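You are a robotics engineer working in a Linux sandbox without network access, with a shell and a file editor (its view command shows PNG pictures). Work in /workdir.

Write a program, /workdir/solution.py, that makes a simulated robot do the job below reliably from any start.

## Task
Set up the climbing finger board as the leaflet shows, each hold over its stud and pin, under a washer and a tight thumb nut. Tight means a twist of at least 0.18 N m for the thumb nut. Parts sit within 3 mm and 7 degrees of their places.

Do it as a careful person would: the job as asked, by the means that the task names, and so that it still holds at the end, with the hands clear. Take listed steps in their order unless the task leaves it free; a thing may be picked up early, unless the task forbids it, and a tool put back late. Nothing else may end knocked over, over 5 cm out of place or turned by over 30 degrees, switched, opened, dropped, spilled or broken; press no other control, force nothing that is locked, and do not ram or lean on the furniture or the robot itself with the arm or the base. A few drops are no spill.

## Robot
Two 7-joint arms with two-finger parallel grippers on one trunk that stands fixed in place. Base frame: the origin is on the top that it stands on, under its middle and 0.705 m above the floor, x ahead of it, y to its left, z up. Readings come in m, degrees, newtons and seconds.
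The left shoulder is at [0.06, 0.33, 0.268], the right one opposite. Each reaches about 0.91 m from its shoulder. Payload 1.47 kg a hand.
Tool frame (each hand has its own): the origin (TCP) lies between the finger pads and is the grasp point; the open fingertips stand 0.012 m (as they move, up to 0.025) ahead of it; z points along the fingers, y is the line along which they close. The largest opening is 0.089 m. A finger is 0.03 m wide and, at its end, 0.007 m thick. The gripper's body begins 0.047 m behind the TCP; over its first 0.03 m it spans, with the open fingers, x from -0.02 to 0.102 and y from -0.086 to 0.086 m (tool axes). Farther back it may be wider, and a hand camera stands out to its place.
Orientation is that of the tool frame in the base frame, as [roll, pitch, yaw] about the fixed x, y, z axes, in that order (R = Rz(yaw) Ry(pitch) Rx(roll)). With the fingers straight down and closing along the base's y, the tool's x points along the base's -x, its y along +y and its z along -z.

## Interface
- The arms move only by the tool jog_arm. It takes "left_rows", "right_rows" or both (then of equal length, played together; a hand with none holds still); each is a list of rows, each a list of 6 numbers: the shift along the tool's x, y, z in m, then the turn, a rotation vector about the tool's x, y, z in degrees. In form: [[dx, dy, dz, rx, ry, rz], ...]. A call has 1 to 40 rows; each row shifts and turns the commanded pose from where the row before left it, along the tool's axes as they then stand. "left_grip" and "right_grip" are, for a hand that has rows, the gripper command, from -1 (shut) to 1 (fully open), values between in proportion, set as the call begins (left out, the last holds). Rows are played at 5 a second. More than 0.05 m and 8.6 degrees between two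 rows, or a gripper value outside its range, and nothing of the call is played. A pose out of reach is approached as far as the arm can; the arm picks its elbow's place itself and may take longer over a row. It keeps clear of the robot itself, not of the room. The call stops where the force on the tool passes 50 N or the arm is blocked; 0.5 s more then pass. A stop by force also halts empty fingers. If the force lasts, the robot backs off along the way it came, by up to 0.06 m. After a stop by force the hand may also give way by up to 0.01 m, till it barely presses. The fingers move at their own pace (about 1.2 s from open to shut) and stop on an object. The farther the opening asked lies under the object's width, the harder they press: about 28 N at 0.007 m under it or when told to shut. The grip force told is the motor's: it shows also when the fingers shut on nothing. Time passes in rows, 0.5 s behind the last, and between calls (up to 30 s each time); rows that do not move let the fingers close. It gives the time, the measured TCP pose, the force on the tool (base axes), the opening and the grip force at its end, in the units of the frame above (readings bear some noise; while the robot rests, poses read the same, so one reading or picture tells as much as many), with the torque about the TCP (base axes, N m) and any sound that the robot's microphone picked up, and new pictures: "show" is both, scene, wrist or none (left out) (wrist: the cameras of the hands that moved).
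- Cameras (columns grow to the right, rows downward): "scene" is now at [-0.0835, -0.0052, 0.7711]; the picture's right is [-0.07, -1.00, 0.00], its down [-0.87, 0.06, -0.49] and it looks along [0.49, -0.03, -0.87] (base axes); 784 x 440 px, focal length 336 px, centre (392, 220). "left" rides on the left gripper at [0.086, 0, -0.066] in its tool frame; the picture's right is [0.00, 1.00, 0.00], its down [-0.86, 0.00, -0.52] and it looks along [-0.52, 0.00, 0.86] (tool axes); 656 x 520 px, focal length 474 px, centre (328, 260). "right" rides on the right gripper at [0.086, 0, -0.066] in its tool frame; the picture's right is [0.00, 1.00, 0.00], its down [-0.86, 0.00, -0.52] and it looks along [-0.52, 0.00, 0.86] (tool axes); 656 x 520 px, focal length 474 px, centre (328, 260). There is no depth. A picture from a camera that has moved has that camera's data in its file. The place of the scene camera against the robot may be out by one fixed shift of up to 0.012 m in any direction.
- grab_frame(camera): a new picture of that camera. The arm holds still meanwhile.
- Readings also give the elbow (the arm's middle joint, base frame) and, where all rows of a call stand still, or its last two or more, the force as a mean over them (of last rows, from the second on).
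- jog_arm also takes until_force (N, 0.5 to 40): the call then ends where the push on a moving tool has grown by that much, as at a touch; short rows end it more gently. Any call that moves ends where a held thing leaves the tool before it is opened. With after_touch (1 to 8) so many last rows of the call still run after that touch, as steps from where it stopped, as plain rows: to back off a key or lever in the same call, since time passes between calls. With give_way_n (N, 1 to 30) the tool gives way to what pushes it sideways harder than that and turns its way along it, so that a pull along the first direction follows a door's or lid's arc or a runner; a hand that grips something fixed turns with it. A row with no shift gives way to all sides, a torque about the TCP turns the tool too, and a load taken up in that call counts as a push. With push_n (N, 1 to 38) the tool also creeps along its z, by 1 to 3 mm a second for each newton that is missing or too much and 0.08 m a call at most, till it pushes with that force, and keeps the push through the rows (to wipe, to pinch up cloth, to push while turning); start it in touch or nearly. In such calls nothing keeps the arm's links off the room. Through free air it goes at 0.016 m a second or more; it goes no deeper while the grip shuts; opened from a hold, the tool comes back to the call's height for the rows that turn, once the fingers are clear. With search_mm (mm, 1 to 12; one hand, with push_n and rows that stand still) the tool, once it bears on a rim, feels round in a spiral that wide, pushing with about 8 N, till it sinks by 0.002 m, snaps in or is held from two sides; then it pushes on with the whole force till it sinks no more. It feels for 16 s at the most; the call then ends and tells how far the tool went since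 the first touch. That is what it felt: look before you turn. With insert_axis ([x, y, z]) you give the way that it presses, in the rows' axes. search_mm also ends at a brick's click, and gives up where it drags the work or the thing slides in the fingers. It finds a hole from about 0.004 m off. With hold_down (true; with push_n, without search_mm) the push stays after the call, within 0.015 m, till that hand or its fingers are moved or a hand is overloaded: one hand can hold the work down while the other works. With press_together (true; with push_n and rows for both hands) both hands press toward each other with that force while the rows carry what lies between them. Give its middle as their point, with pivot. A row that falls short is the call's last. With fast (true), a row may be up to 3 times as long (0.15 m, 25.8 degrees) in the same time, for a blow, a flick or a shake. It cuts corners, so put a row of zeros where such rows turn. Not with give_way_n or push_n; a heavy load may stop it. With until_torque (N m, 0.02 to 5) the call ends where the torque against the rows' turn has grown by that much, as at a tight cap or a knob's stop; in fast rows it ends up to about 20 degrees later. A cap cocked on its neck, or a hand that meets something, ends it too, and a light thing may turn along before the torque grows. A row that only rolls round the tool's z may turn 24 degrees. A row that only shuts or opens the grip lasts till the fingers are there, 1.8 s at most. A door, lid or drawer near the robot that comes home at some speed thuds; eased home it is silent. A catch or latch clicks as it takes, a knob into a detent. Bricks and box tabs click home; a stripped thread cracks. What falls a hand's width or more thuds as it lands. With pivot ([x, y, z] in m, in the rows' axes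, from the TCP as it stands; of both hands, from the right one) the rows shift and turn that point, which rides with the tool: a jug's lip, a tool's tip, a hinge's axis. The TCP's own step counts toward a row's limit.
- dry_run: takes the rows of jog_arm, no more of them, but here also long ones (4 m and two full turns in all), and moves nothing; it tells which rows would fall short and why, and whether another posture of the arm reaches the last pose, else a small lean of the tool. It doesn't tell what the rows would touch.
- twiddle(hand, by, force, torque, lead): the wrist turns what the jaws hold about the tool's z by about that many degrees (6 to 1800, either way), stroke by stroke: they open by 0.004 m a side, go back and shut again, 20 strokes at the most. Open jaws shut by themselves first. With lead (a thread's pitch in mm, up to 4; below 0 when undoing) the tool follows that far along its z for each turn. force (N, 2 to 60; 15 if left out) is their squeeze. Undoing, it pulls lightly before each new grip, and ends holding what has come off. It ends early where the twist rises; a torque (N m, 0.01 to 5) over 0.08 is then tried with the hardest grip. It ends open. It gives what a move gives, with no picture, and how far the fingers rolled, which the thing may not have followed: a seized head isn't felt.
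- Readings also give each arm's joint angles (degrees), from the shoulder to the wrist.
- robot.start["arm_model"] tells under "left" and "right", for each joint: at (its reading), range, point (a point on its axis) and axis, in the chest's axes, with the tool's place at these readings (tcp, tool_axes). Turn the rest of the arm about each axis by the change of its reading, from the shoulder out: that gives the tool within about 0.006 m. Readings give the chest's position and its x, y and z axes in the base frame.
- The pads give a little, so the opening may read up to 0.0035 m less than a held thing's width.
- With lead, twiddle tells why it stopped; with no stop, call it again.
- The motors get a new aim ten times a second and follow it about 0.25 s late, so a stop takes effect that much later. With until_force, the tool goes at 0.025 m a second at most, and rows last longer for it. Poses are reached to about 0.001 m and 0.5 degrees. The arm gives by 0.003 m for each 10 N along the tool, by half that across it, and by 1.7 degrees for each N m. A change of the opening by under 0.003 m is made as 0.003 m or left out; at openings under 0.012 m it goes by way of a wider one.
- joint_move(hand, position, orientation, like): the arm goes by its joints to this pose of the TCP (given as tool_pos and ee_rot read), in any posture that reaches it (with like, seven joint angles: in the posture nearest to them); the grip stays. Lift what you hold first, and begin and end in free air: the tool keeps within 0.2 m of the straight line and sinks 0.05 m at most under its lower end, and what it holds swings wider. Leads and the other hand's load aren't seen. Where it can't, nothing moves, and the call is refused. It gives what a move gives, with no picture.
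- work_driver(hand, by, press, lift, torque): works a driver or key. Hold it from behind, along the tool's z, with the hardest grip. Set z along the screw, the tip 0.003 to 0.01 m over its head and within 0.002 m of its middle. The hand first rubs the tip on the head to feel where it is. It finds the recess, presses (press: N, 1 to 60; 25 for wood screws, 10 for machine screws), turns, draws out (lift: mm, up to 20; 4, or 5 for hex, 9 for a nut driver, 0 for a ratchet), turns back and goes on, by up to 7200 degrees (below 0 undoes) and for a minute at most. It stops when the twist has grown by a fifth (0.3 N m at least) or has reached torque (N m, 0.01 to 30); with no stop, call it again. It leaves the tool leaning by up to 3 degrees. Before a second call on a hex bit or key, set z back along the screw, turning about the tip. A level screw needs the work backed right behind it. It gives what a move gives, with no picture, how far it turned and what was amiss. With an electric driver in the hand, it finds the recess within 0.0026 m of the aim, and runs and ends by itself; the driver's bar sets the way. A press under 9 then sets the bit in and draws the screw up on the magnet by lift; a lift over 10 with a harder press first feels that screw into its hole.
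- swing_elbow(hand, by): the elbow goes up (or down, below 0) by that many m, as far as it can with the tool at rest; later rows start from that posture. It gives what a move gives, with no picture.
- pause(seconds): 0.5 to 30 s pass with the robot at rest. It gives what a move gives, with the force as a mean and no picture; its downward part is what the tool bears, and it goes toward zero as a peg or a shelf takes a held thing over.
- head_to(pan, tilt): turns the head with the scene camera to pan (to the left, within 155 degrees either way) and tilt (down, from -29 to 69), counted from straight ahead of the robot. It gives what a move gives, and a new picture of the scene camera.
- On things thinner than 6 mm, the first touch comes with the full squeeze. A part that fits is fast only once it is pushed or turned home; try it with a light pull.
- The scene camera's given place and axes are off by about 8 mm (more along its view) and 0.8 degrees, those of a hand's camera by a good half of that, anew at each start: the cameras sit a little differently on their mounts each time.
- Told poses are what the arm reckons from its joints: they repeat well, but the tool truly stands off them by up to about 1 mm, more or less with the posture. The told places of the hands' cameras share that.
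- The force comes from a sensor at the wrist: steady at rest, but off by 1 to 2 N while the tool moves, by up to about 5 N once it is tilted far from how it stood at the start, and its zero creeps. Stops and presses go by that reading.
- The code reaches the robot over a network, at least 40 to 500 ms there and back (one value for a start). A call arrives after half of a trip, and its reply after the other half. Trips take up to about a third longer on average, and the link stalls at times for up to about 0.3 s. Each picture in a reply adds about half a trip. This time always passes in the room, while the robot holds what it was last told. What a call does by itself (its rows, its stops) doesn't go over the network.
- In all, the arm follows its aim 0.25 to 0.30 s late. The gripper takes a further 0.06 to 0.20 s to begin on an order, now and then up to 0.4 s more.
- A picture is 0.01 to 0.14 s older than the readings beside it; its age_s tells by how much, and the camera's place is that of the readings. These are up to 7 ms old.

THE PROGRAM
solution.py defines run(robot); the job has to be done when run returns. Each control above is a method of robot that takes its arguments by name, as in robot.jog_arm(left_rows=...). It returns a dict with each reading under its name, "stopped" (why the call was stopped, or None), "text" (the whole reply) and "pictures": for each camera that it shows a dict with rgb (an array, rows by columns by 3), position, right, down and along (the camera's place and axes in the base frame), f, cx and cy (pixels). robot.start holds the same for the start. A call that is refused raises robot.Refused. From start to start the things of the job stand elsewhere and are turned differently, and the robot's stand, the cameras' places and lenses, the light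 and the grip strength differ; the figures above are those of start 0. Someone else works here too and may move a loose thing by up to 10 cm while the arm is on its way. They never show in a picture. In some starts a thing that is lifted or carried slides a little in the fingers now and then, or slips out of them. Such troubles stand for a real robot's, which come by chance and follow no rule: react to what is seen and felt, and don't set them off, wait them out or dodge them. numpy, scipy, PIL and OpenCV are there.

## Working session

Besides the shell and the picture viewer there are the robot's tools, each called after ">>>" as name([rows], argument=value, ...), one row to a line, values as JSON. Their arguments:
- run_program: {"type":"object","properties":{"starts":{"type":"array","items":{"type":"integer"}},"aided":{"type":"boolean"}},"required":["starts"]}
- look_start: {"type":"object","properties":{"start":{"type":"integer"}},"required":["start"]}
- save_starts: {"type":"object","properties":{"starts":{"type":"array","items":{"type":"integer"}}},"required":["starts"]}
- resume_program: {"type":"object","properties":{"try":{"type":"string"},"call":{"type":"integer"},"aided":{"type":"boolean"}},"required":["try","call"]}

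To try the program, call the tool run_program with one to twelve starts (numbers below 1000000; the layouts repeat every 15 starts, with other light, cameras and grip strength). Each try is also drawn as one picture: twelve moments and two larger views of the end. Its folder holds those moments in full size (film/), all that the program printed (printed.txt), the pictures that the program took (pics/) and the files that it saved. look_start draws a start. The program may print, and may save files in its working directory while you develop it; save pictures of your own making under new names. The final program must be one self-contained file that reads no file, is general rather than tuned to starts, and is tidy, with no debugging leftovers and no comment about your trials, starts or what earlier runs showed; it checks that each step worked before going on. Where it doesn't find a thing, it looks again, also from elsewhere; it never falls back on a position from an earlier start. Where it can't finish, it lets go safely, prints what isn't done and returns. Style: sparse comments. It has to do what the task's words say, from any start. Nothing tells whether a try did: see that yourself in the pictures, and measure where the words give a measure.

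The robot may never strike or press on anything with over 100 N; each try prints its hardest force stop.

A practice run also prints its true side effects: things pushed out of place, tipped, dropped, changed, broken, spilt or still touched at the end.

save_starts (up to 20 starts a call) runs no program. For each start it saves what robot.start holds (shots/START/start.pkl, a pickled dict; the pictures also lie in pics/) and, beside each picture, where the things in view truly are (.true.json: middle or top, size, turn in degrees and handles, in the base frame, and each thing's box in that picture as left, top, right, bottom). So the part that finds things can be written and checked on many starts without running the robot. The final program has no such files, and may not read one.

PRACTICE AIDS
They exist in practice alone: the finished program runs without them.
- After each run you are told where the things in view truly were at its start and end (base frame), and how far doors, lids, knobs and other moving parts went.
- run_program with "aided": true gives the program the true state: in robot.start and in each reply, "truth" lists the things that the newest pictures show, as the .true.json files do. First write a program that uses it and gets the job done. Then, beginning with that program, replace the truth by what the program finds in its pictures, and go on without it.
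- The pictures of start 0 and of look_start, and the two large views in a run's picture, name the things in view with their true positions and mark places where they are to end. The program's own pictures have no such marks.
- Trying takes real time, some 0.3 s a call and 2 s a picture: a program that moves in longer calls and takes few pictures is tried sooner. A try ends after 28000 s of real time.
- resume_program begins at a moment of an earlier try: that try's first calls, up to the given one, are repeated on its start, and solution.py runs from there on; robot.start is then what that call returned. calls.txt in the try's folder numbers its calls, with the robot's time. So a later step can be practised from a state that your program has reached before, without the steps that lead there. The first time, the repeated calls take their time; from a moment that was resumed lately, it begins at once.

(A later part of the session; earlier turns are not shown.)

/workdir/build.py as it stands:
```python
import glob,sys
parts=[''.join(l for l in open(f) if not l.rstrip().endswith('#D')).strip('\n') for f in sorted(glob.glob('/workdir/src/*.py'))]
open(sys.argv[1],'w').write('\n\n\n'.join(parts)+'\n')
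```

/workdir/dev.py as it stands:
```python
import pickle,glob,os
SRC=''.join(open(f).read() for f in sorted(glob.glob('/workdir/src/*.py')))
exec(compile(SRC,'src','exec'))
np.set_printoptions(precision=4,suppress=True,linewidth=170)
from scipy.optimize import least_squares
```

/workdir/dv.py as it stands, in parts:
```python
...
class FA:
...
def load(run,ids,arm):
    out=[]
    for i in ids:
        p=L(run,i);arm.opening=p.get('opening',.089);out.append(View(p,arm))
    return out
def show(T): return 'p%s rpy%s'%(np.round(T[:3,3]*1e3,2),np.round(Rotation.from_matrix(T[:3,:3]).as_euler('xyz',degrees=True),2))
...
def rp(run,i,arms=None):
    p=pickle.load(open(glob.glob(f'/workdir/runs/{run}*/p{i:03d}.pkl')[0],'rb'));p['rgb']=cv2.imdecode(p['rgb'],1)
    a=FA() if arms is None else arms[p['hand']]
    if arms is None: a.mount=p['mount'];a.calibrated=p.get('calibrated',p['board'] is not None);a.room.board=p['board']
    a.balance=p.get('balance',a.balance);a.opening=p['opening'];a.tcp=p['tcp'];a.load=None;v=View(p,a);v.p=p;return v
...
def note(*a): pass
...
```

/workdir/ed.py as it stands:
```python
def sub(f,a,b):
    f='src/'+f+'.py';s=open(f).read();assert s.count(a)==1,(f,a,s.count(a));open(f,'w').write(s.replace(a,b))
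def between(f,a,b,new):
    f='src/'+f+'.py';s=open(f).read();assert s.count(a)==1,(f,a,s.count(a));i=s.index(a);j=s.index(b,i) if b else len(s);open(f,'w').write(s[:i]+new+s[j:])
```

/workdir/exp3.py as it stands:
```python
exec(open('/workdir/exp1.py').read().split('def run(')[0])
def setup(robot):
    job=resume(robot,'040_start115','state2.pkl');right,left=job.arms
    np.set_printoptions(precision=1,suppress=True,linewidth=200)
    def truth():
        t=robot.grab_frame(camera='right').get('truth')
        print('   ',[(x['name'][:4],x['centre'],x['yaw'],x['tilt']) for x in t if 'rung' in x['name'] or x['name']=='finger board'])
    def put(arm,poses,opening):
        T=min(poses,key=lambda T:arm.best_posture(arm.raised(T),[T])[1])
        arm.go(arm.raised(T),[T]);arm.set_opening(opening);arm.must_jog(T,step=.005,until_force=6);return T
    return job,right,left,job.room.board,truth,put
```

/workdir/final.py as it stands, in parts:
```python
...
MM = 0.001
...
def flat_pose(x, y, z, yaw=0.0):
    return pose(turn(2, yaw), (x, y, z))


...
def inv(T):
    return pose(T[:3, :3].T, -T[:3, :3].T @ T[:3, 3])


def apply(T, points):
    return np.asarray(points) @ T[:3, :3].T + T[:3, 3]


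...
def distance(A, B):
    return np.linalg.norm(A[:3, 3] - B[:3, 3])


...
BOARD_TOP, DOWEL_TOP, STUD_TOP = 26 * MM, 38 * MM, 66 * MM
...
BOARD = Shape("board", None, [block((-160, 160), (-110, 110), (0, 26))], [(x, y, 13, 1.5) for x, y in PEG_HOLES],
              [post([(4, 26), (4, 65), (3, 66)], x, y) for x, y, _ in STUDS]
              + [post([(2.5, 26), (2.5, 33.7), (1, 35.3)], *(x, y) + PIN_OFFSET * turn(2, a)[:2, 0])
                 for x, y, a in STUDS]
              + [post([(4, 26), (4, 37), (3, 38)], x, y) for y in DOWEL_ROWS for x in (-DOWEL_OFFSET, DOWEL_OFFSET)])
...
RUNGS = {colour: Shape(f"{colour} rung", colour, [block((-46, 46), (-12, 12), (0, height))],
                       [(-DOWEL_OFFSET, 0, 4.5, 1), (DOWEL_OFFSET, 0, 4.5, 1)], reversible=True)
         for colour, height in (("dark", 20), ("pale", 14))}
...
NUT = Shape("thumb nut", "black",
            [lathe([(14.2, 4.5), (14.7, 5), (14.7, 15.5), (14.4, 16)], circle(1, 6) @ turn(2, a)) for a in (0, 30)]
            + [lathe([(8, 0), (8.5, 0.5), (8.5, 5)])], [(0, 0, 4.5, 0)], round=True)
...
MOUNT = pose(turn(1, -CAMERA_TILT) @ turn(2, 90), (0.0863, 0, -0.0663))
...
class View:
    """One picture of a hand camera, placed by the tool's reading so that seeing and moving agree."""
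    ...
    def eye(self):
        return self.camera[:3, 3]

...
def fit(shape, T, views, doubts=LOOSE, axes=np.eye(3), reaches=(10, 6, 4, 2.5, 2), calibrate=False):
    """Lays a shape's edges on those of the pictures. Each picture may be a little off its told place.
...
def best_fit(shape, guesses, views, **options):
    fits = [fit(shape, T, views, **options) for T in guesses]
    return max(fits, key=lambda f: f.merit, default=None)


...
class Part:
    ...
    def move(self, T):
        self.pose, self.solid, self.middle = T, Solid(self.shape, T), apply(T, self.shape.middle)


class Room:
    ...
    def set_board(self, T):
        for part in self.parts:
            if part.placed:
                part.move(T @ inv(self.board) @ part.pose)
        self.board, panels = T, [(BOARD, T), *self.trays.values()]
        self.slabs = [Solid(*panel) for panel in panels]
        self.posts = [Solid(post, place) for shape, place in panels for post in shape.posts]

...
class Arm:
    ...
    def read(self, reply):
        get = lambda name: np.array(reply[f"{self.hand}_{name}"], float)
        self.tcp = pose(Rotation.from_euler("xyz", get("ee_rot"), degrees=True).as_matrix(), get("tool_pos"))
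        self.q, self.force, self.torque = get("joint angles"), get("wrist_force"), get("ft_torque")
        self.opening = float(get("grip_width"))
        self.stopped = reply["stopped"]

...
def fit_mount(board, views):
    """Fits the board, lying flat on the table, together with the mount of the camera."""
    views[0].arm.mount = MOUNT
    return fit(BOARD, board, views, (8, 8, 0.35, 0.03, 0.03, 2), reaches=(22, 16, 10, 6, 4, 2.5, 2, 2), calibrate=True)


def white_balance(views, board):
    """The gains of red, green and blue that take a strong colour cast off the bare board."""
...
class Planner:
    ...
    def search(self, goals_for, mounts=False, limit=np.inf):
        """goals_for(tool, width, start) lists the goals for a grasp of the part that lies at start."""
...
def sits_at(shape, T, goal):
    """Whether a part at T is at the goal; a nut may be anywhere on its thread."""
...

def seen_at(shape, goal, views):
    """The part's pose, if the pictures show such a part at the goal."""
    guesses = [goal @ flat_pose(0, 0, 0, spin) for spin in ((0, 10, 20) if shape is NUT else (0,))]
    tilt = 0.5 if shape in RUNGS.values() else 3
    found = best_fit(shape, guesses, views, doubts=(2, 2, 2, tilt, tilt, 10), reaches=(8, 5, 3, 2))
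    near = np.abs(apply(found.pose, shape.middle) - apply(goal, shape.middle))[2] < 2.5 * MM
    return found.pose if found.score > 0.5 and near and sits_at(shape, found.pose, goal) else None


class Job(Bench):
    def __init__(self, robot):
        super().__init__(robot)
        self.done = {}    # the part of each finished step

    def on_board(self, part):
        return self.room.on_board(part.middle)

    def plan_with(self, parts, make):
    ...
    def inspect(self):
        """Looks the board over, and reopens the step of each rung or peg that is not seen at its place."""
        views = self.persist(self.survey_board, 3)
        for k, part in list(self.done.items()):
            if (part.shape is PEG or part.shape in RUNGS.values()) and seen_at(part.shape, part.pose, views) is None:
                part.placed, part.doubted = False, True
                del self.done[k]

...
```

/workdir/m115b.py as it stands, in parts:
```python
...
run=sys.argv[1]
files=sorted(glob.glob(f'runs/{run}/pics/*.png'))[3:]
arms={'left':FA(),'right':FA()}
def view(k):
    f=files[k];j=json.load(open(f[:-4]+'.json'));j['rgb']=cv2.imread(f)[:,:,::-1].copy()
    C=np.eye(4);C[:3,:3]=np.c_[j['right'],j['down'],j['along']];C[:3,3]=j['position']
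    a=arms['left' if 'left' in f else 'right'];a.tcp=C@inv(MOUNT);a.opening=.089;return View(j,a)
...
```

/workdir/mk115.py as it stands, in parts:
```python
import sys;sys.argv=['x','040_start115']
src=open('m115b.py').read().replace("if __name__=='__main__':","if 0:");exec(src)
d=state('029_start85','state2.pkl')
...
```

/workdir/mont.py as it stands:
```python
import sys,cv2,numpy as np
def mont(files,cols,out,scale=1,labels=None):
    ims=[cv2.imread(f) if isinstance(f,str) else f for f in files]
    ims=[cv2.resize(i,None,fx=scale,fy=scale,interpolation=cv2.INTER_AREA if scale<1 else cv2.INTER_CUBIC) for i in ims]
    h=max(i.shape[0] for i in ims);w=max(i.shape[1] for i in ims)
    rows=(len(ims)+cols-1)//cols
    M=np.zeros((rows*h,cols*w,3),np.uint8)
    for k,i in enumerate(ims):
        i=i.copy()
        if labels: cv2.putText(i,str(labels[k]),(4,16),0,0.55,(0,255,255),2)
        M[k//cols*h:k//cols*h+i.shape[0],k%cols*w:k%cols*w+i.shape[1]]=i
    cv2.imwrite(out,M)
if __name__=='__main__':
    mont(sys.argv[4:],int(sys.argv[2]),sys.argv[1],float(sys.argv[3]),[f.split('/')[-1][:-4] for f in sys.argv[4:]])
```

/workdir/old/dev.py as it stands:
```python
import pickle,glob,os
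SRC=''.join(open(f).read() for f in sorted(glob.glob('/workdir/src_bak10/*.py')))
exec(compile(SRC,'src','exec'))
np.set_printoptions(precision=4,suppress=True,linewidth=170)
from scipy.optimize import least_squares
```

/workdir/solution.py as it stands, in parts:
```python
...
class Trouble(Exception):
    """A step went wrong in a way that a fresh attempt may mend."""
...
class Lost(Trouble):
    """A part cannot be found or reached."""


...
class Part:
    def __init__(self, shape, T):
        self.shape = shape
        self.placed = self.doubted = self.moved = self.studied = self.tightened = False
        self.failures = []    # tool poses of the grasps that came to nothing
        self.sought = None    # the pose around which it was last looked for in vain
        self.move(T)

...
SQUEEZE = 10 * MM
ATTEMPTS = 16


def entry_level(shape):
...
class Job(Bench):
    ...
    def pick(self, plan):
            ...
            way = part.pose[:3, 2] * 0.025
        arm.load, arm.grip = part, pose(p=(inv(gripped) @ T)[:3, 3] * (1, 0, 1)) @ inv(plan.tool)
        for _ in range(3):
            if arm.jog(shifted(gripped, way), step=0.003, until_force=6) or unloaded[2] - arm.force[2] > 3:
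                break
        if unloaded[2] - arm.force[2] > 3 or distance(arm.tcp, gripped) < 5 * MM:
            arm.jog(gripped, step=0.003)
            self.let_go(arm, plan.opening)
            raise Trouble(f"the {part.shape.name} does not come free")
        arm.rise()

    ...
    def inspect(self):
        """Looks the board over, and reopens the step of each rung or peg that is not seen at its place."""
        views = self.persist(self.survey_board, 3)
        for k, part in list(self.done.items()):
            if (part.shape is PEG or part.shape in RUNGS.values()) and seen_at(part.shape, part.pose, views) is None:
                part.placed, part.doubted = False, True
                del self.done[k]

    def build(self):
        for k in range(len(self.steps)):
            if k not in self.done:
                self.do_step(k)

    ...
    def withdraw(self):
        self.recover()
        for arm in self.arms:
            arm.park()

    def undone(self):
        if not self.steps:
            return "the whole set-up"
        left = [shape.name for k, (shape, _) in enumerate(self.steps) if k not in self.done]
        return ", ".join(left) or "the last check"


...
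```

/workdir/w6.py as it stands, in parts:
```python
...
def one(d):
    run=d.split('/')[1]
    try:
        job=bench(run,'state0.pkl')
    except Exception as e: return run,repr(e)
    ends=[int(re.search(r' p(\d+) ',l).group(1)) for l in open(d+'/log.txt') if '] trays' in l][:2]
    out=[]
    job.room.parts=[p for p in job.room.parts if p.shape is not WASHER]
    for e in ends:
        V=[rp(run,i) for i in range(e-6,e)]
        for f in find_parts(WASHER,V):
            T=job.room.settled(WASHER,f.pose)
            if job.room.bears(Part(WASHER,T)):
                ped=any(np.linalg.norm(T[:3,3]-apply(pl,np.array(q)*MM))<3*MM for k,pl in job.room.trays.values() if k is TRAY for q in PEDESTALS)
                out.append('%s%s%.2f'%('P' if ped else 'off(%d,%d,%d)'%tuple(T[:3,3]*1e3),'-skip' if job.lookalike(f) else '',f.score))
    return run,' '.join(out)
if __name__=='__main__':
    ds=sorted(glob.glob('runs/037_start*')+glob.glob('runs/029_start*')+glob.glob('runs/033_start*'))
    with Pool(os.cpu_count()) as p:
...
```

```bash
cd /workdir; cp final.py solution.py; cat runs/043*/printed.txt
```

```text
left at [173.1  45.1  37.1]
    [('dark', [0.354, 0.142, 0.036], 45.0, 0), ('pale', [0.397, 0.111, 0.033], 45.0, 0), ('fing', [0.415, 0.093, 0.033], 45.0, 0)]
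0 [-67.2  77.3  54.6] [-1.5  0.2 -0.2] None
1 [-66.4  77.4  54.9] [-5.6  0.8  2.7] None
2 [-66.   77.1  54.2] [-7.9 -0.1  2.2] None
3 [-65.5  77.1  53. ] [-9.  -1.3  1.8] None
4 [-65.1  77.   52.7] [-8.8 -0.9  0.7] None
    [('dark', [0.356, 0.144, 0.036], 45.0, 0), ('pale', [0.399, 0.113, 0.033], 44.0, 0), ('fing', [0.417, 0.094, 0.033], 45.0, 0)]
5 [-64.4  76.7  52.5] [-11.6  -1.8   1.9] None
6 [-63.   77.1  51.9] [-13.2  -1.8   1.6] None
7 [-62.2  76.8  51.7] [-14.1  -2.    1.3] None
8 [-61.4  76.9  51.4] [-14.1  -2.6   1.1] None
9 [-60.6  77.   50.8] [-15.8  -2.2   1.8] None
    [('dark', [0.358, 0.149, 0.036], 44.0, 0), ('pale', [0.4, 0.117, 0.033], 45.0, 0), ('fing', [0.418, 0.099, 0.033], 44.0, 0)]
10 [-59.4  77.3  50.6] [-16.8  -1.3   1.9] None
11 [-58.5  77.8  50.5] [-15.6  -0.5  -0.4] None
12 [-57.7  77.7  50.5] [-17.   -0.2   0.4] None
13 [-56.6  77.8  50.7] [-22.1  -1.5   5.1] None
14 [-55.8  78.3  50.6] [-27.4  -0.3  17.2] None
    [('dark', [0.358, 0.156, 0.036], 43.0, 0), ('pale', [0.399, 0.123, 0.033], 43.0, 0), ('fing', [0.417, 0.104, 0.033], 43.0, 0)]
15 [-54.9  78.3  50.4] [-24.3  -1.5   5.7] None
16 [-54.1  78.9  50.4] [-24.5  -1.7   6.5] None
17 [-53.2  79.1  50.6] [-27.2  -1.9   8.6] None
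18 [-52.7  79.2  50.6] [-29.1  -0.8   8. ] None
19 [-51.7  79.5  50.6] [-26.7  -0.3   1.3] None
    [('dark', [0.358, 0.162, 0.036], 41.0, 0), ('pale', [0.399, 0.128, 0.033], 42.0, 0), ('fing', [0.416, 0.109, 0.033], 41.0, 0)]
20 [-50.9  79.7  50.6] [-29.2  -1.6   7.6] None
21 [-50.3  79.7  50.6] [-31.   -1.5   6.2] None
22 [-49.6  79.7  50.2] [-35.3  -1.9  11.3] None
23 [-48.4  80.5  50.4] [-36.8  -1.5  11.7] None
24 [-48.3  80.4  50.7] [-3.7 -0.9  1.3] stopped in row 3 (right hand): the force on the tool passed its limit at 50 N (the readings are from after the stop); the commanded pose is now the measured one
    [('dark', [0.359, 0.166, 0.036], 41.0, 0), ('pale', [0.399, 0.132, 0.033], 41.0, 0), ('fing', [0.416, 0.112, 0.033], 41.0, 0)]
    [('dark', [0.359, 0.166, 0.036], 41.0, 0), ('pale', [0.399, 0.132, 0.033], 41.0, 0), ('fing', [0.416, 0.112, 0.033], 41.0, 0)]
    [('dark', [0.358, 0.165, 0.036], 41.0, 0), ('pale', [0.399, 0.132, 0.033], 41.0, 0), ('fing', [0.416, 0.112, 0.033], 41.0, 0)]
```

```bash
cd /workdir; grep -c "does not come free" runs/0[123]*_start*/log.txt | grep -v ":0"; cp -r src src_bak14; python - <<'E'
exec(open('ed.py').read())
between('j_job','def seen_at(shape, goal, views):','class Job(Bench):','''def fit_near(shape, goal, views):
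    """The best fit at or near the goal. A rung that is off along its length still has its long edges in place."""
    rung = shape in RUNGS.values()
    guesses = [goal @ flat_pose(along * MM, 0, 0, spin)
               for along in ((0, -8, 8) if rung else (0,)) for spin in ((0, 10, 20) if shape is NUT else (0,))]
    tilt = 0.5 if rung else 3
    return best_fit(shape, guesses, views, doubts=(2, 2, 2, tilt, tilt, 10), reaches=(8, 5, 3, 2))


def seen_at(shape, goal, views):
    """The part's pose, if the pictures show such a part at the goal."""
    found = fit_near(shape, goal, views)
    note('seen_at', shape.name, show(inv(goal) @ found.pose), 'sc %.2f h %.2f seen %.2f' % (found.score, found.holes, found.seen))  #D
    near = np.abs(apply(found.pose, shape.middle) - apply(goal, shape.middle))[2] < 2.5 * MM
    return found.pose if found.score > 0.5 and near and sits_at(shape, found.pose, goal) else None


''')
sub('j_job','''                part.placed, part.doubted = False, True
                del self.done[k]''','''                part.move(fit_near(part.shape, part.pose, views).pose)
                part.placed, part.doubted = False, True
                del self.done[k]''')
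E
cat > r1.py <<'E'
exec(open('dv.py').read())
import json,re
from multiprocessing import Pool
def final_views(run):
    files=sorted(glob.glob(f'runs/{run}/pics/*.png'))[3:]
    arms={'left':FA(),'right':FA()}
    def view(k):
        f=files[k];j=json.load(open(f[:-4]+'.json'));j['rgb']=cv2.imread(f)[:,:,::-1].copy()
        C=np.eye(4);C[:3,:3]=np.c_[j['right'],j['down'],j['along']];C[:3,3]=j['position']
        a=arms['left' if 'left' in f else 'right'];a.tcp=C@inv(MOUNT);a.opening=.089;return View(j,a)
    hand='left' if 'left' in files[-1] else 'right'
    k0=[k for k,f in enumerate(files) if hand in f][0]+(3 if hand=='right' else 0)
    V=[view(k) for k in range(k0,k0+6)];f=fit_mount(flat_pose(.4155,.0925,0,45),V);a=V[0].arm
    a.room.set_board(f.pose);a.calibrated=True;a.balance=white_balance(V,f.pose)
    V=[view(k) for k in range(len(files)-3,len(files))]
    B=fit(BOARD,f.pose,V,(4,4,.7,.05,.05,1.5),reaches=(16,10,6,4,2.5,2)).pose;a.room.set_board(B)
    return V,B
def line(sh,T,V):
    o=fit(sh,T,V,doubts=(2,2,2,.5,.5,10),reaches=(8,5,3,2));n=fit_near(sh,T,V)
    others=[fit(sh,T@flat_pose(s*MM,0,0),V,doubts=(2,2,2,.5,.5,10),reaches=(8,5,3,2)) for s in(-8,8)]
    rival=max([f.merit for f in others+[o] if distance(f.pose,n.pose)>3*MM],default=0)
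    return '%s old %.1f/%.2f new %.1f/%.2f lead %.2f %s'%(sh.name[:4],(inv(T)@o.pose)[0,3]*1e3,o.score,(inv(T)@n.pose)[0,3]*1e3,n.score,n.merit-rival,'ok' if seen_at(sh,T,V) is not None else 'FLAG')
def one(d):
    run=d.split('/')[1]
    try:
        if os.path.exists(d+'/log.txt'):
            out=[]
            for l in open(d+'/log.txt'):
                m=re.search(r' p(\d+) .*seen_at (dark|pale) rung',l)
                if m:
                    e=int(m.group(1));V=[rp(run,i) for i in range(e-(3 if e>100 else 2),e)];V=[v for v in V if v.p['hand']==V[-1].p['hand']]
                    B=V[-1].p['board'];T=B@flat_pose(0,.078 if m.group(2)=='dark' else .026,BOARD_TOP)
                    out.append(line(RUNGS[m.group(2)],T,V))
            return run,' | '.join(out)
        V,B=final_views(run)
        return run,' | '.join(line(RUNGS[n],B@flat_pose(0,y,BOARD_TOP),V) for n,y in(('dark',.078),('pale',.026)))
    except Exception as e: return run,repr(e)
if __name__=='__main__':
    ds=sorted(glob.glob('runs/040_start*')+glob.glob('runs/037_start*')+glob.glob('runs/029_start*')+glob.glob('runs/034_start*'))
    with Pool(2) as p:
        for r in p.imap(one,ds): print(*r,flush=True)
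E
OMP_NUM_THREADS=1 timeout 560 python r1.py
```

```text
runs/037_start107/log.txt:13
029_start66 dark old -0.3/0.82 new -0.3/0.82 lead 0.62 ok | pale old -0.3/0.83 new -0.3/0.83 lead 0.72 ok
029_start72 dark old -0.2/0.87 new -0.2/0.87 lead 0.72 ok | pale old -0.6/0.91 new -0.6/0.91 lead 0.77 ok | dark old 0.3/0.83 new 0.3/0.83 lead 0.72 ok | pale old 0.2/0.93 new 0.2/0.93 lead 0.84 ok
029_start73 dark old 0.2/0.87 new 0.2/0.87 lead 0.68 ok | pale old 1.0/0.73 new 1.0/0.73 lead 0.65 ok | dark old 0.2/0.80 new 0.2/0.80 lead 0.82 ok | pale old 0.3/0.86 new 0.3/0.86 lead 0.84 ok
029_start74 dark old 0.4/0.85 new 0.4/0.85 lead 0.66 ok | pale old -0.3/0.85 new -0.3/0.85 lead 0.82 ok | dark old -0.8/0.78 new -0.8/0.78 lead 0.73 ok | pale old -0.7/0.91 new -0.7/0.91 lead 0.84 ok
029_start78 dark old 0.3/0.86 new 0.3/0.86 lead 0.69 ok | pale old 0.0/0.78 new 0.0/0.78 lead 0.67 ok | dark old -0.2/0.86 new -0.2/0.86 lead 0.71 ok | pale old -0.5/0.95 new -0.5/0.95 lead 0.83 ok
029_start81 dark old -0.1/0.90 new -0.1/0.90 lead 0.78 ok | pale old -0.1/0.92 new -0.1/0.92 lead 0.81 ok | dark old -0.7/0.76 new -0.7/0.76 lead 0.66 ok | pale old -0.6/0.88 new -0.6/0.88 lead 0.84 ok
029_start83 dark old 0.0/0.88 new 0.0/0.88 lead 0.77 ok | pale old 0.6/0.77 new 0.6/0.77 lead 0.54 ok | dark old -0.4/0.82 new -0.4/0.82 lead 0.67 ok | pale old -0.5/0.88 new -0.5/0.88 lead 0.79 ok
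029_start84 dark old -0.3/0.83 new -0.3/0.83 lead 0.72 ok | pale old 0.7/0.74 new 0.7/0.74 lead 0.57 ok | dark old -0.0/0.86 new -0.0/0.86 lead 0.64 ok | pale old 0.1/0.91 new 0.1/0.91 lead 0.81 ok
029_start85 dark old -0.5/0.87 new -0.5/0.87 lead 0.72 ok | pale old 0.2/0.66 new 0.2/0.66 lead 0.40 ok | dark old 0.3/0.81 new 0.3/0.81 lead 0.72 ok | pale old 0.3/0.85 new 0.3/0.85 lead 0.83 ok
029_start86 dark old -0.1/0.94 new -0.1/0.94 lead 0.78 ok | pale old 0.5/0.75 new 0.5/0.75 lead 0.54 ok | dark old 0.9/0.80 new 0.9/0.80 lead 0.82 ok | pale old 0.2/0.83 new 0.2/0.83 lead 0.83 ok
029_start87 dark old -0.4/0.97 new -0.4/0.97 lead 0.88 ok | pale old -0.0/0.82 new -0.0/0.82 lead 0.70 ok | dark old -0.6/0.83 new -0.6/0.83 lead 0.69 ok | pale old -0.5/0.91 new -0.5/0.91 lead 0.84 ok
029_start88 dark old 0.3/0.84 new 0.3/0.84 lead 0.70 ok | pale old -0.5/0.79 new -0.5/0.79 lead 0.65 ok | dark old 0.5/0.75 new 0.5/0.75 lead 0.77 ok | pale old 0.2/0.81 new 0.2/0.81 lead 0.81 ok
034_start100 dark old -0.2/0.80 new -0.2/0.80 lead 0.68 ok | pale old -0.2/0.90 new -0.2/0.90 lead 0.83 ok
034_start101 dark old 0.4/0.86 new 0.4/0.86 lead 0.75 ok | pale old 0.2/0.92 new 0.2/0.92 lead 0.83 ok
034_start89 dark old -0.0/0.88 new -0.0/0.88 lead 0.77 ok | pale old 0.1/0.88 new 0.1/0.88 lead 0.82 ok
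034_start90 dark old -0.8/0.50 new -10.5/0.85 lead 0.60 FLAG | pale old -1.8/0.80 new -1.8/0.80 lead 1.00 ok
034_start91 dark old -0.0/0.83 new -0.0/0.83 lead 0.72 ok | pale old -0.1/0.84 new -0.1/0.84 lead 0.82 ok
034_start92 dark old -0.3/0.83 new -0.3/0.83 lead 0.70 ok | pale old -0.2/0.86 new -0.2/0.86 lead 0.85 ok
034_start93 dark old -0.2/0.86 new -0.2/0.86 lead 0.73 ok | pale old -0.1/0.95 new -0.1/0.95 lead 0.86 ok
034_start94 dark old -0.4/0.81 new -0.4/0.81 lead 0.74 ok | pale old 0.1/0.92 new 0.1/0.92 lead 0.84 ok
034_start96 dark old 0.0/0.00 new 0.0/0.00 lead 0.00 FLAG | pale old 0.0/0.00 new 0.0/0.00 lead 0.00 FLAG
034_start97 dark old -0.1/0.85 new -0.1/0.85 lead 0.73 ok | pale old 0.1/0.84 new 0.1/0.84 lead 0.80 ok
034_start98 dark old -0.3/0.80 new -0.3/0.80 lead 0.69 ok | pale old 0.3/0.92 new 0.3/0.92 lead 0.81 ok
034_start99 dark old 0.2/0.85 new 0.2/0.85 lead 0.77 ok | pale old -0.1/0.89 new -0.1/0.89 lead 0.79 ok
037_start102 dark old 0.6/0.88 new 0.6/0.88 lead 0.74 ok | pale old 0.0/0.91 new 0.0/0.91 lead 0.86 ok | dark old 0.4/0.80 new 0.4/0.80 lead 0.67 ok | pale old 0.6/0.87 new 0.6/0.87 lead 0.81 ok
037_start103 dark old 0.5/0.90 new 0.5/0.90 lead 0.77 ok | pale old -0.4/0.82 new -0.4/0.82 lead 0.69 ok | dark old -0.1/0.83 new -0.1/0.83 lead 0.70 ok | pale old -0.7/0.91 new -0.7/0.91 lead 0.82 ok
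037_start104 dark old -0.2/0.95 new -0.2/0.95 lead 0.77 ok | pale old 0.3/0.77 new 0.3/0.77 lead 0.50 ok | dark old -0.4/0.86 new -0.4/0.86 lead 0.81 ok | pale old -0.5/0.87 new -0.5/0.87 lead 0.78 ok
037_start105 dark old 0.3/0.91 new 0.3/0.91 lead 0.76 ok | pale old 0.0/0.78 new 0.0/0.78 lead 0.61 ok | dark old 0.7/0.86 new 0.7/0.86 lead 0.73 ok | pale old 0.5/0.93 new 0.5/0.93 lead 0.83 ok
037_start106 dark old -0.3/0.91 new -0.3/0.91 lead 0.75 ok | pale old 0.1/0.94 new 0.1/0.94 lead 0.83 ok | dark old 0.0/0.84 new 0.0/0.84 lead 0.77 ok | pale old 0.2/0.89 new 0.2/0.89 lead 0.84 ok
037_start107 dark old -0.4/0.82 new -0.4/0.82 lead 0.71 ok | pale old 0.2/0.86 new 0.2/0.86 lead 0.82 ok | dark old -0.2/0.80 new -0.2/0.80 lead 0.69 ok | pale old 2.7/0.47 new 7.7/0.91 lead 0.86 FLAG
037_start108 dark old 0.2/0.87 new 0.2/0.87 lead 0.73 ok | pale old 0.3/0.72 new 0.3/0.72 lead 0.61 ok | dark old 0.6/0.81 new 0.6/0.81 lead 0.79 ok | pale old 0.3/0.87 new 0.3/0.87 lead 0.81 ok
037_start109 dark old 0.6/0.87 new 0.6/0.87 lead 0.72 ok | pale old -0.5/0.78 new -0.5/0.78 lead 0.62 ok | dark old 1.3/0.86 new 1.3/0.86 lead 0.71 ok | pale old 0.8/0.89 new 0.8/0.89 lead 0.84 ok
037_start110 dark old 0.6/0.88 new 0.6/0.88 lead 0.74 ok | pale old 0.2/0.87 new 0.2/0.87 lead 0.79 ok | dark old 0.1/0.80 new 0.1/0.80 lead 0.75 ok | pale old 0.1/0.86 new 0.1/0.86 lead 0.84 ok
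037_start111 dark old -0.5/0.91 new -0.5/0.91 lead 0.77 ok | pale old 0.8/0.79 new 0.8/0.79 lead 0.62 ok | dark old -0.3/0.80 new -0.3/0.80 lead 0.70 ok | pale old -0.4/0.88 new -0.4/0.88 lead 0.81 ok
037_start112 dark old 0.1/0.87 new 0.1/0.87 lead 0.81 ok | pale old -0.7/0.76 new -0.7/0.76 lead 0.58 ok | dark old -1.2/0.78 new -1.2/0.78 lead 0.68 ok | pale old -0.8/0.83 new -0.8/0.83 lead 0.79 ok
037_start113 dark old -0.2/0.88 new -0.2/0.88 lead 0.79 ok | pale old 0.4/0.81 new 0.4/0.81 lead 0.82 ok | dark old -0.0/0.80 new -0.0/0.80 lead 0.67 ok | pale old 0.3/0.84 new 0.3/0.84 lead 0.81 ok
040_start114 dark old -0.2/0.81 new -0.2/0.81 lead 0.77 ok | pale old 0.2/0.83 new 0.2/0.83 lead 0.81 ok
040_start115 dark old -2.5/0.51 new -7.9/0.86 lead 0.65 FLAG | pale old 0.2/0.90 new 0.2/0.90 lead 0.81 ok
040_start116 dark old 0.3/0.82 new 0.3/0.82 lead 0.70 ok | pale old 0.1/0.92 new 0.1/0.92 lead 0.84 ok
040_start117 dark old 0.4/0.82 new 0.4/0.82 lead 0.71 ok | pale old -0.0/0.92 new -0.0/0.92 lead 0.84 ok
040_start118 dark old -0.1/0.86 new -0.1/0.86 lead 0.72 ok | pale old -0.1/0.90 new -0.1/0.90 lead 0.83 ok
040_start119 dark old 0.0/0.83 new 0.0/0.83 lead 0.76 ok | pale old 0.3/0.85 new 0.3/0.85 lead 0.76 ok
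040_start120 dark old -0.3/0.86 new -0.3/0.86 lead 0.77 ok | pale old -0.1/0.90 new -0.1/0.90 lead 0.83 ok
040_start121 dark old 0.1/0.81 new 0.1/0.81 lead 0.70 ok | pale old 0.0/0.94 new 0.0/0.94 lead 0.82 ok
040_start122 dark old -0.1/0.84 new -0.1/0.84 lead 0.75 ok | pale old 0.2/0.84 new 0.2/0.84 lead 0.82 ok
040_start123 dark old -0.2/0.82 new -0.2/0.82 lead 0.79 ok | pale old 0.0/0.89 new 0.0/0.89 lead 0.85 ok
040_start124 dark old -0.3/0.87 new -0.3/0.87 lead 0.70 ok | pale old -0.1/0.92 new -0.1/0.92 lead 0.82 ok
040_start125 dark old -0.3/0.85 new -0.3/0.85 lead 0.71 ok | pale old -0.3/0.93 new -0.3/0.93 lead 0.77 ok
```

```bash
cd /workdir; python - <<'E'
exec(open('ed.py').read())
sub('j_job','''            raise Trouble(f"the {part.shape.name} does not come free")''','''            part.tugs += 1
            raise (Trouble if part.tugs < TUGS else Lost)(f"the {part.shape.name} does not come free")''')
sub('j_job','ATTEMPTS = 16\n','ATTEMPTS = 16\nTUGS = 4    # light pulls, after which a part that is stuck is left alone\n')
sub('f_room','''        self.sought = None    # the pose''','''        self.tugs = 0
        self.sought = None    # the pose''')
sub('a_geom','"""A part cannot be found or reached."""','"""A part cannot be found, reached or freed."""')
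E
cat > exp6.py <<'E'
exec(open('/workdir/exp3.py').read())
_run=[v for k,v in globals().items() if k=='run'][0]
def run(robot):
    job,right,left,B,truth,put=setup(robot)
    job.steps=job.steps[:2]
    try:
        job.inspect();job.build()
    except Exception as trouble:
        print(f"Stopped: {trouble}. Not done: {job.undone()}.")
    job.withdraw()
E
cp exp6.py solution.py
```

```text
(no output)
```

>>> resume_program(try="040_start115", call=142, aided=false)

```text
start 115: the program ran to its end; ended at 431 s after 87 calls; force stops 0; side effects: none; picture: runs/044_start115/film.png
truly, at the start (base frame, m): red climbing hold middle [0.231, -0.04, 0.02], turned -55.0 degrees; yellow climbing hold middle [0.166, -0.187, 0.02], turned 45.0 degrees; dark finger rung middle [0.27, -0.249, 0.019], turned -30.0 degrees; pale finger rung middle [0.182, -0.278, 0.016], turned -128.0 degrees; climbing peg middle [0.634, 0.387, 0.044], turned -85.0 degrees; climbing peg middle [0.573, 0.389, 0.044], turned 41.0 degrees; climbing peg middle [0.766, 0.355, 0.044], turned 144.0 degrees; thumb nut middle [0.637, 0.471, 0.017], turned 25.0 degrees; thumb nut middle [0.701, 0.287, 0.017], turned 12.0 degrees; coffee dripper middle [0.616, 0.767, 0.159], turned -55.0 degrees; coffee carafe middle [0.618, 0.764, 0.058], turned -55.0 degrees; coffee pad middle [0.654, 0.654, 0.018], turned 135.0 degrees; finger board leaflet middle [0.239, 0.27, 0.133], turned 45.0 degrees; coffee pad middle [0.654, 0.654, 0.006], turned 135.0 degrees
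truly, at the end (base frame, m): yellow climbing hold middle [0.166, -0.187, 0.02], turned 45.0 degrees; dark finger rung middle [0.352, 0.142, 0.036], turned 46.0 degrees; pale finger rung middle [0.395, 0.111, 0.033], turned 45.0 degrees; climbing peg middle [0.634, 0.387, 0.044], turned -85.0 degrees; climbing peg middle [0.573, 0.389, 0.044], turned 41.0 degrees; climbing peg middle [0.766, 0.355, 0.044], turned 144.0 degrees; coffee dripper middle [0.616, 0.767, 0.159], turned -55.0 degrees; finger board leaflet middle [0.239, 0.27, 0.133], turned 45.0 degrees
Stopped: the dark rung does not come free. Not done: dark rung.
```

```bash
cd /workdir; cp final.py solution.py; cat runs/044*/printed.txt; grep -v hemmed runs/044*/log.txt | cut -c1-190
```

```text
Stopped: the dark rung does not come free. Not done: dark rung.
[152 p3 t300 c1] board p[416.0 92.7 0.5] r[-0.1 -0.0 45.1] sc 0.84 seen 0.96
[152 p3 t300 c2] seen_at dark rung p[-7.8 0.1 -0.2] r[-0.0 -0.2 0.1] sc 0.74 h 0.77 seen 1.00
[152 p3 t300 c2] seen_at pale rung p[0.2 -0.1 0.1] r[0.0 -0.1 -0.4] sc 0.86 h 1.00 seen 1.00
[152 p3 t300 c2] STEP 0
[158 p6 t308 c2] board p[415.9 93.1 0.2] r[-0.1 0.0 45.1] sc 0.92 seen 0.97
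[158 p6 t308 c2] look_around [0.4 0.1 0. ] 3 [] 17
[158 p6 t308 c3] PLAN dark rung True left cost 1.1 p[354.8 142.7 54.1] r[180.0 -0.0 45.1] -> p[360.6 148.3 54.0] r[179.9 0.0 45.1] open 38
[160 p7 t313 c3] track dark rung p[355.2 142.3 25.7] r[-0.0 0.0 45.1] sc 0.92 h 0.95 seen 1.00 last 0.93 moved 0.7 turn 0.1
[162 p8 t316 c3] track dark rung p[354.9 142.4 25.6] r[-0.0 0.0 45.1] sc 0.93 h 0.96 seen 1.00 last 0.95 moved 0.2 turn 0.1
[164 p8 t321 c3] closed 24.0 of 24.0 F [ 0.8 -0.7  0.2] p[0.1 -0.3 0.2] r[0.2 0.1 0.0]
[165 p8 t322 c3]    left jog_arm {'until_force': 6} | stopped in row 2 (left hand): the force on the tool changed by as much as was asked; the commanded p | left joints allow a turn about th
[166 p8 t324 c3]    left jog_arm {'until_force': 6} | stopped in row 2 (left hand): the force on the tool changed by as much as was asked; the commanded p | left joints allow a turn about th
[167 p8 t325 c3]    left jog_arm {'until_force': 6} | stopped in row 3 (left hand): the force on the tool changed by as much as was asked; the commanded p | left joints allow a turn about th
[167 p8 t325 c3] lifted [-2.4  1.9 -0.2]
[170 p8 t331 c3] TROUBLE the dark rung does not come free
[178 p11 t343 c4] board p[414.8 93.4 0.4] r[-0.1 0.0 45.3] sc 0.93 seen 0.89
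[178 p11 t343 c4] look_around [0.4 0.1 0. ] 3 [] 17
[178 p11 t343 c4] PLAN dark rung True left cost 1.6 p[353.7 142.8 54.2] r[180.0 0.0 -134.6] -> p[359.3 148.3 54.2] r[179.9 0.0 45.3] open 38
[181 p12 t350 c5] track dark rung p[353.7 142.9 25.5] r[0.0 -0.0 45.2] sc 0.91 h 0.86 seen 1.00 last 0.92 moved 0.8 turn 0.1
[183 p13 t354 c5] track dark rung p[353.6 143.0 25.5] r[0.0 -0.0 45.3] sc 0.90 h 0.86 seen 1.00 last 0.90 moved 0.2 turn 0.0
[185 p13 t359 c5] closed 24.0 of 24.0 F [-0.9  1.5  0.4] p[-0.4 -0.3 0.6] r[-0.4 0.1 0.1]
[186 p13 t360 c5]    left jog_arm {'until_force': 6} | stopped in row 1 (left hand): the force on the tool changed by as much as was asked; the commanded p | left joints allow a turn about t
[187 p13 t362 c5]    left jog_arm {'until_force': 6} | stopped in row 1 (left hand): the force on the tool changed by as much as was asked; the commanded p | left joints allow a turn about t
[187 p13 t362 c5] lifted [-1.3  0.7 -7.2]
[190 p13 t367 c5] TROUBLE the dark rung does not come free
[198 p16 t378 c5] board p[415.3 92.8 0.2] r[-0.2 0.1 45.2] sc 0.92 seen 0.94
[198 p16 t378 c5] look_around [0.4 0.1 0. ] 3 [] 17
[198 p16 t378 c6] PLAN dark rung True left cost 2.0 p[354.2 142.1 53.9] r[180.0 0.0 -134.7] -> p[359.8 147.8 53.9] r[-179.8 -0.1 -134.8] open 38
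[200 p17 t382 c6] track dark rung p[354.2 142.4 25.5] r[0.0 -0.0 45.3] sc 0.90 h 0.84 seen 1.00 last 0.91 moved 0.6 turn 0.0
[202 p18 t385 c6] track dark rung p[354.2 142.5 25.7] r[0.0 -0.0 45.3] sc 0.87 h 0.83 seen 1.00 last 0.88 moved 0.3 turn 0.0
[204 p18 t391 c6] closed 24.0 of 24.0 F [ 0.3 -0.8  0.4] p[1.0 0.4 0.6] r[-0.5 -0.2 0.2]
[205 p18 t392 c6]    left jog_arm {'until_force': 6} | stopped in row 4 (left hand): the force on the tool changed by as much as was asked; the commanded p | left joints allow a turn about t
[205 p18 t392 c6] lifted [-2.2  1.3 -6.8]
[208 p18 t398 c6] TROUBLE the dark rung does not come free
[216 p21 t408 c7] board p[414.6 92.9 0.1] r[-0.1 0.0 45.5] sc 0.92 seen 0.94
[216 p21 t408 c7] look_around [0.4 0.1 0. ] 3 [] 17
[216 p21 t408 c7] PLAN dark rung True left cost 2.9 p[354.4 143.3 59.1] r[180.0 -30.0 -134.4] -> p[360.2 148.9 59.1] r[-179.9 -30.0 -134.6] open 38
[218 p22 t412 c7] track dark rung p[352.9 142.2 25.7] r[-0.0 -0.0 45.4] sc 0.84 h 0.81 seen 1.00 last 0.82 moved 0.4 turn 0.2
[220 p23 t415 c8] track dark rung p[353.2 142.0 25.6] r[0.0 0.0 45.5] sc 0.79 h 0.79 seen 0.92 last 0.80 moved 0.3 turn 0.1
[222 p23 t420 c8] closed 24.0 of 24.0 F [0.1 0.3 0.2] p[0.0 -0.3 0.9] r[-0.1 -0.1 -0.2]
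[223 p23 t422 c8]    left jog_arm {'until_force': 6} | stopped in row 4 (left hand): the force on the tool changed by as much as was asked; the commanded p | left joints allow a turn about t
[223 p23 t422 c8] lifted [-0.6  1.5 -7.4]
[226 p23 t427 c8] TROUBLE the dark rung does not come free
```

```bash
cd /workdir; cp final.py final_v3.py; python build.py final.py; awk 'length>120' final.py; grep -nE "note\(|save_state|#D|pickle|truth" final.py; diff final_v3.py final.py; wc -l final.py
```

```text
25c25
<     """A part cannot be found or reached."""
---
>     """A part cannot be found, reached or freed."""
897a898
>         self.tugs = 0
2055a2057
> TUGS = 4    # light pulls, after which a part that is stuck is left alone
2077a2080,2088
> def fit_near(shape, goal, views):
>     """The best fit at or near the goal. A rung that is off along its length still has its long edges in place."""
>     rung = shape in RUNGS.values()
>     guesses = [goal @ flat_pose(along * MM, 0, 0, spin)
>                for along in ((0, -8, 8) if rung else (0,)) for spin in ((0, 10, 20) if shape is NUT else (0,))]
>     tilt = 0.5 if rung else 3
>     return best_fit(shape, guesses, views, doubts=(2, 2, 2, tilt, tilt, 10), reaches=(8, 5, 3, 2))
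> 
> 
2080,2082c2091
<     guesses = [goal @ flat_pose(0, 0, 0, spin) for spin in ((0, 10, 20) if shape is NUT else (0,))]
<     tilt = 0.5 if shape in RUNGS.values() else 3
<     found = best_fit(shape, guesses, views, doubts=(2, 2, 2, tilt, tilt, 10), reaches=(8, 5, 3, 2))
---
>     found = fit_near(shape, goal, views)
2208c2217,2218
<             raise Trouble(f"the {part.shape.name} does not come free")
---
>             part.tugs += 1
>             raise (Trouble if part.tugs < TUGS else Lost)(f"the {part.shape.name} does not come free")
2461a2472
>                 part.move(fit_near(part.shape, part.pose, views).pose)
2508 final.py
```

```bash
cd /workdir; ls -la final.py final_v3.py solution.py; diff final_v3.py final.py | head -50; python -m py_compile final.py && cp final.py solution.py && cmp final.py solution.py && echo same; ls | tail -80
```

```text
-rw-r--r-- 1 agent agent 124010 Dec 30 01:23 final.py
-rw-r--r-- 1 agent agent 123502 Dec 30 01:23 final_v3.py
-rw-r--r-- 1 agent agent 123502 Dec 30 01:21 solution.py
25c25
<     """A part cannot be found or reached."""
---
>     """A part cannot be found, reached or freed."""
897a898
>         self.tugs = 0
2055a2057
> TUGS = 4    # light pulls, after which a part that is stuck is left alone
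2077a2080,2088
> def fit_near(shape, goal, views):
>     """The best fit at or near the goal. A rung that is off along its length still has its long edges in place."""
>     rung = shape in RUNGS.values()
>     guesses = [goal @ flat_pose(along * MM, 0, 0, spin)
>                for along in ((0, -8, 8) if rung else (0,)) for spin in ((0, 10, 20) if shape is NUT else (0,))]
>     tilt = 0.5 if rung else 3
>     return best_fit(shape, guesses, views, doubts=(2, 2, 2, tilt, tilt, 10), reaches=(8, 5, 3, 2))
> 
> 
2080,2082c2091
<     guesses = [goal @ flat_pose(0, 0, 0, spin) for spin in ((0, 10, 20) if shape is NUT else (0,))]
<     tilt = 0.5 if shape in RUNGS.values() else 3
<     found = best_fit(shape, guesses, views, doubts=(2, 2, 2, tilt, tilt, 10), reaches=(8, 5, 3, 2))
---
>     found = fit_near(shape, goal, views)
2208c2217,2218
<             raise Trouble(f"the {part.shape.name} does not come free")
---
>             part.tugs += 1
>             raise (Trouble if part.tugs < TUGS else Lost)(f"the {part.shape.name} does not come free")
2461a2472
>                 part.move(fit_near(part.shape, part.pose, views).pose)
same
hf.py
holds0.pkl
holds1.pkl
hook.py
kin0.py
kin1.py
l66.py
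l75.py
ld.py
ldstate.py
lg.sh
lib0.py
lt.py
lv.py
m107.py
m115.py
m115b.py
m66.py
m90.py
mk115.py
mkcarry.py
mont.py
o.py
o1.txt
o2.txt
old
pics
q.py
r1.py
runs
shots
solution.py
src
src_bak1
src_bak10
src_bak11
src_bak12
src_bak13
src_bak14
src_bak2
src_bak3
src_bak4
src_bak5
src_bak6
src_bak7
src_bak8
src_bak9
st.py
start0
t.py
t10.py
t11.py
t12.py
t13.py
t14.py
t15.py
t16.py
t17.py
t2.py
t3.py
t4.py
t5.py
t6.py
t7.py
t8.py
t9.py
u1.py
u2.py
u3.py
u4.py
u5.py
u6.py
u7.py
v
w1.py
w2.py
w3.py
w4.py
w5.py
w6.py
```

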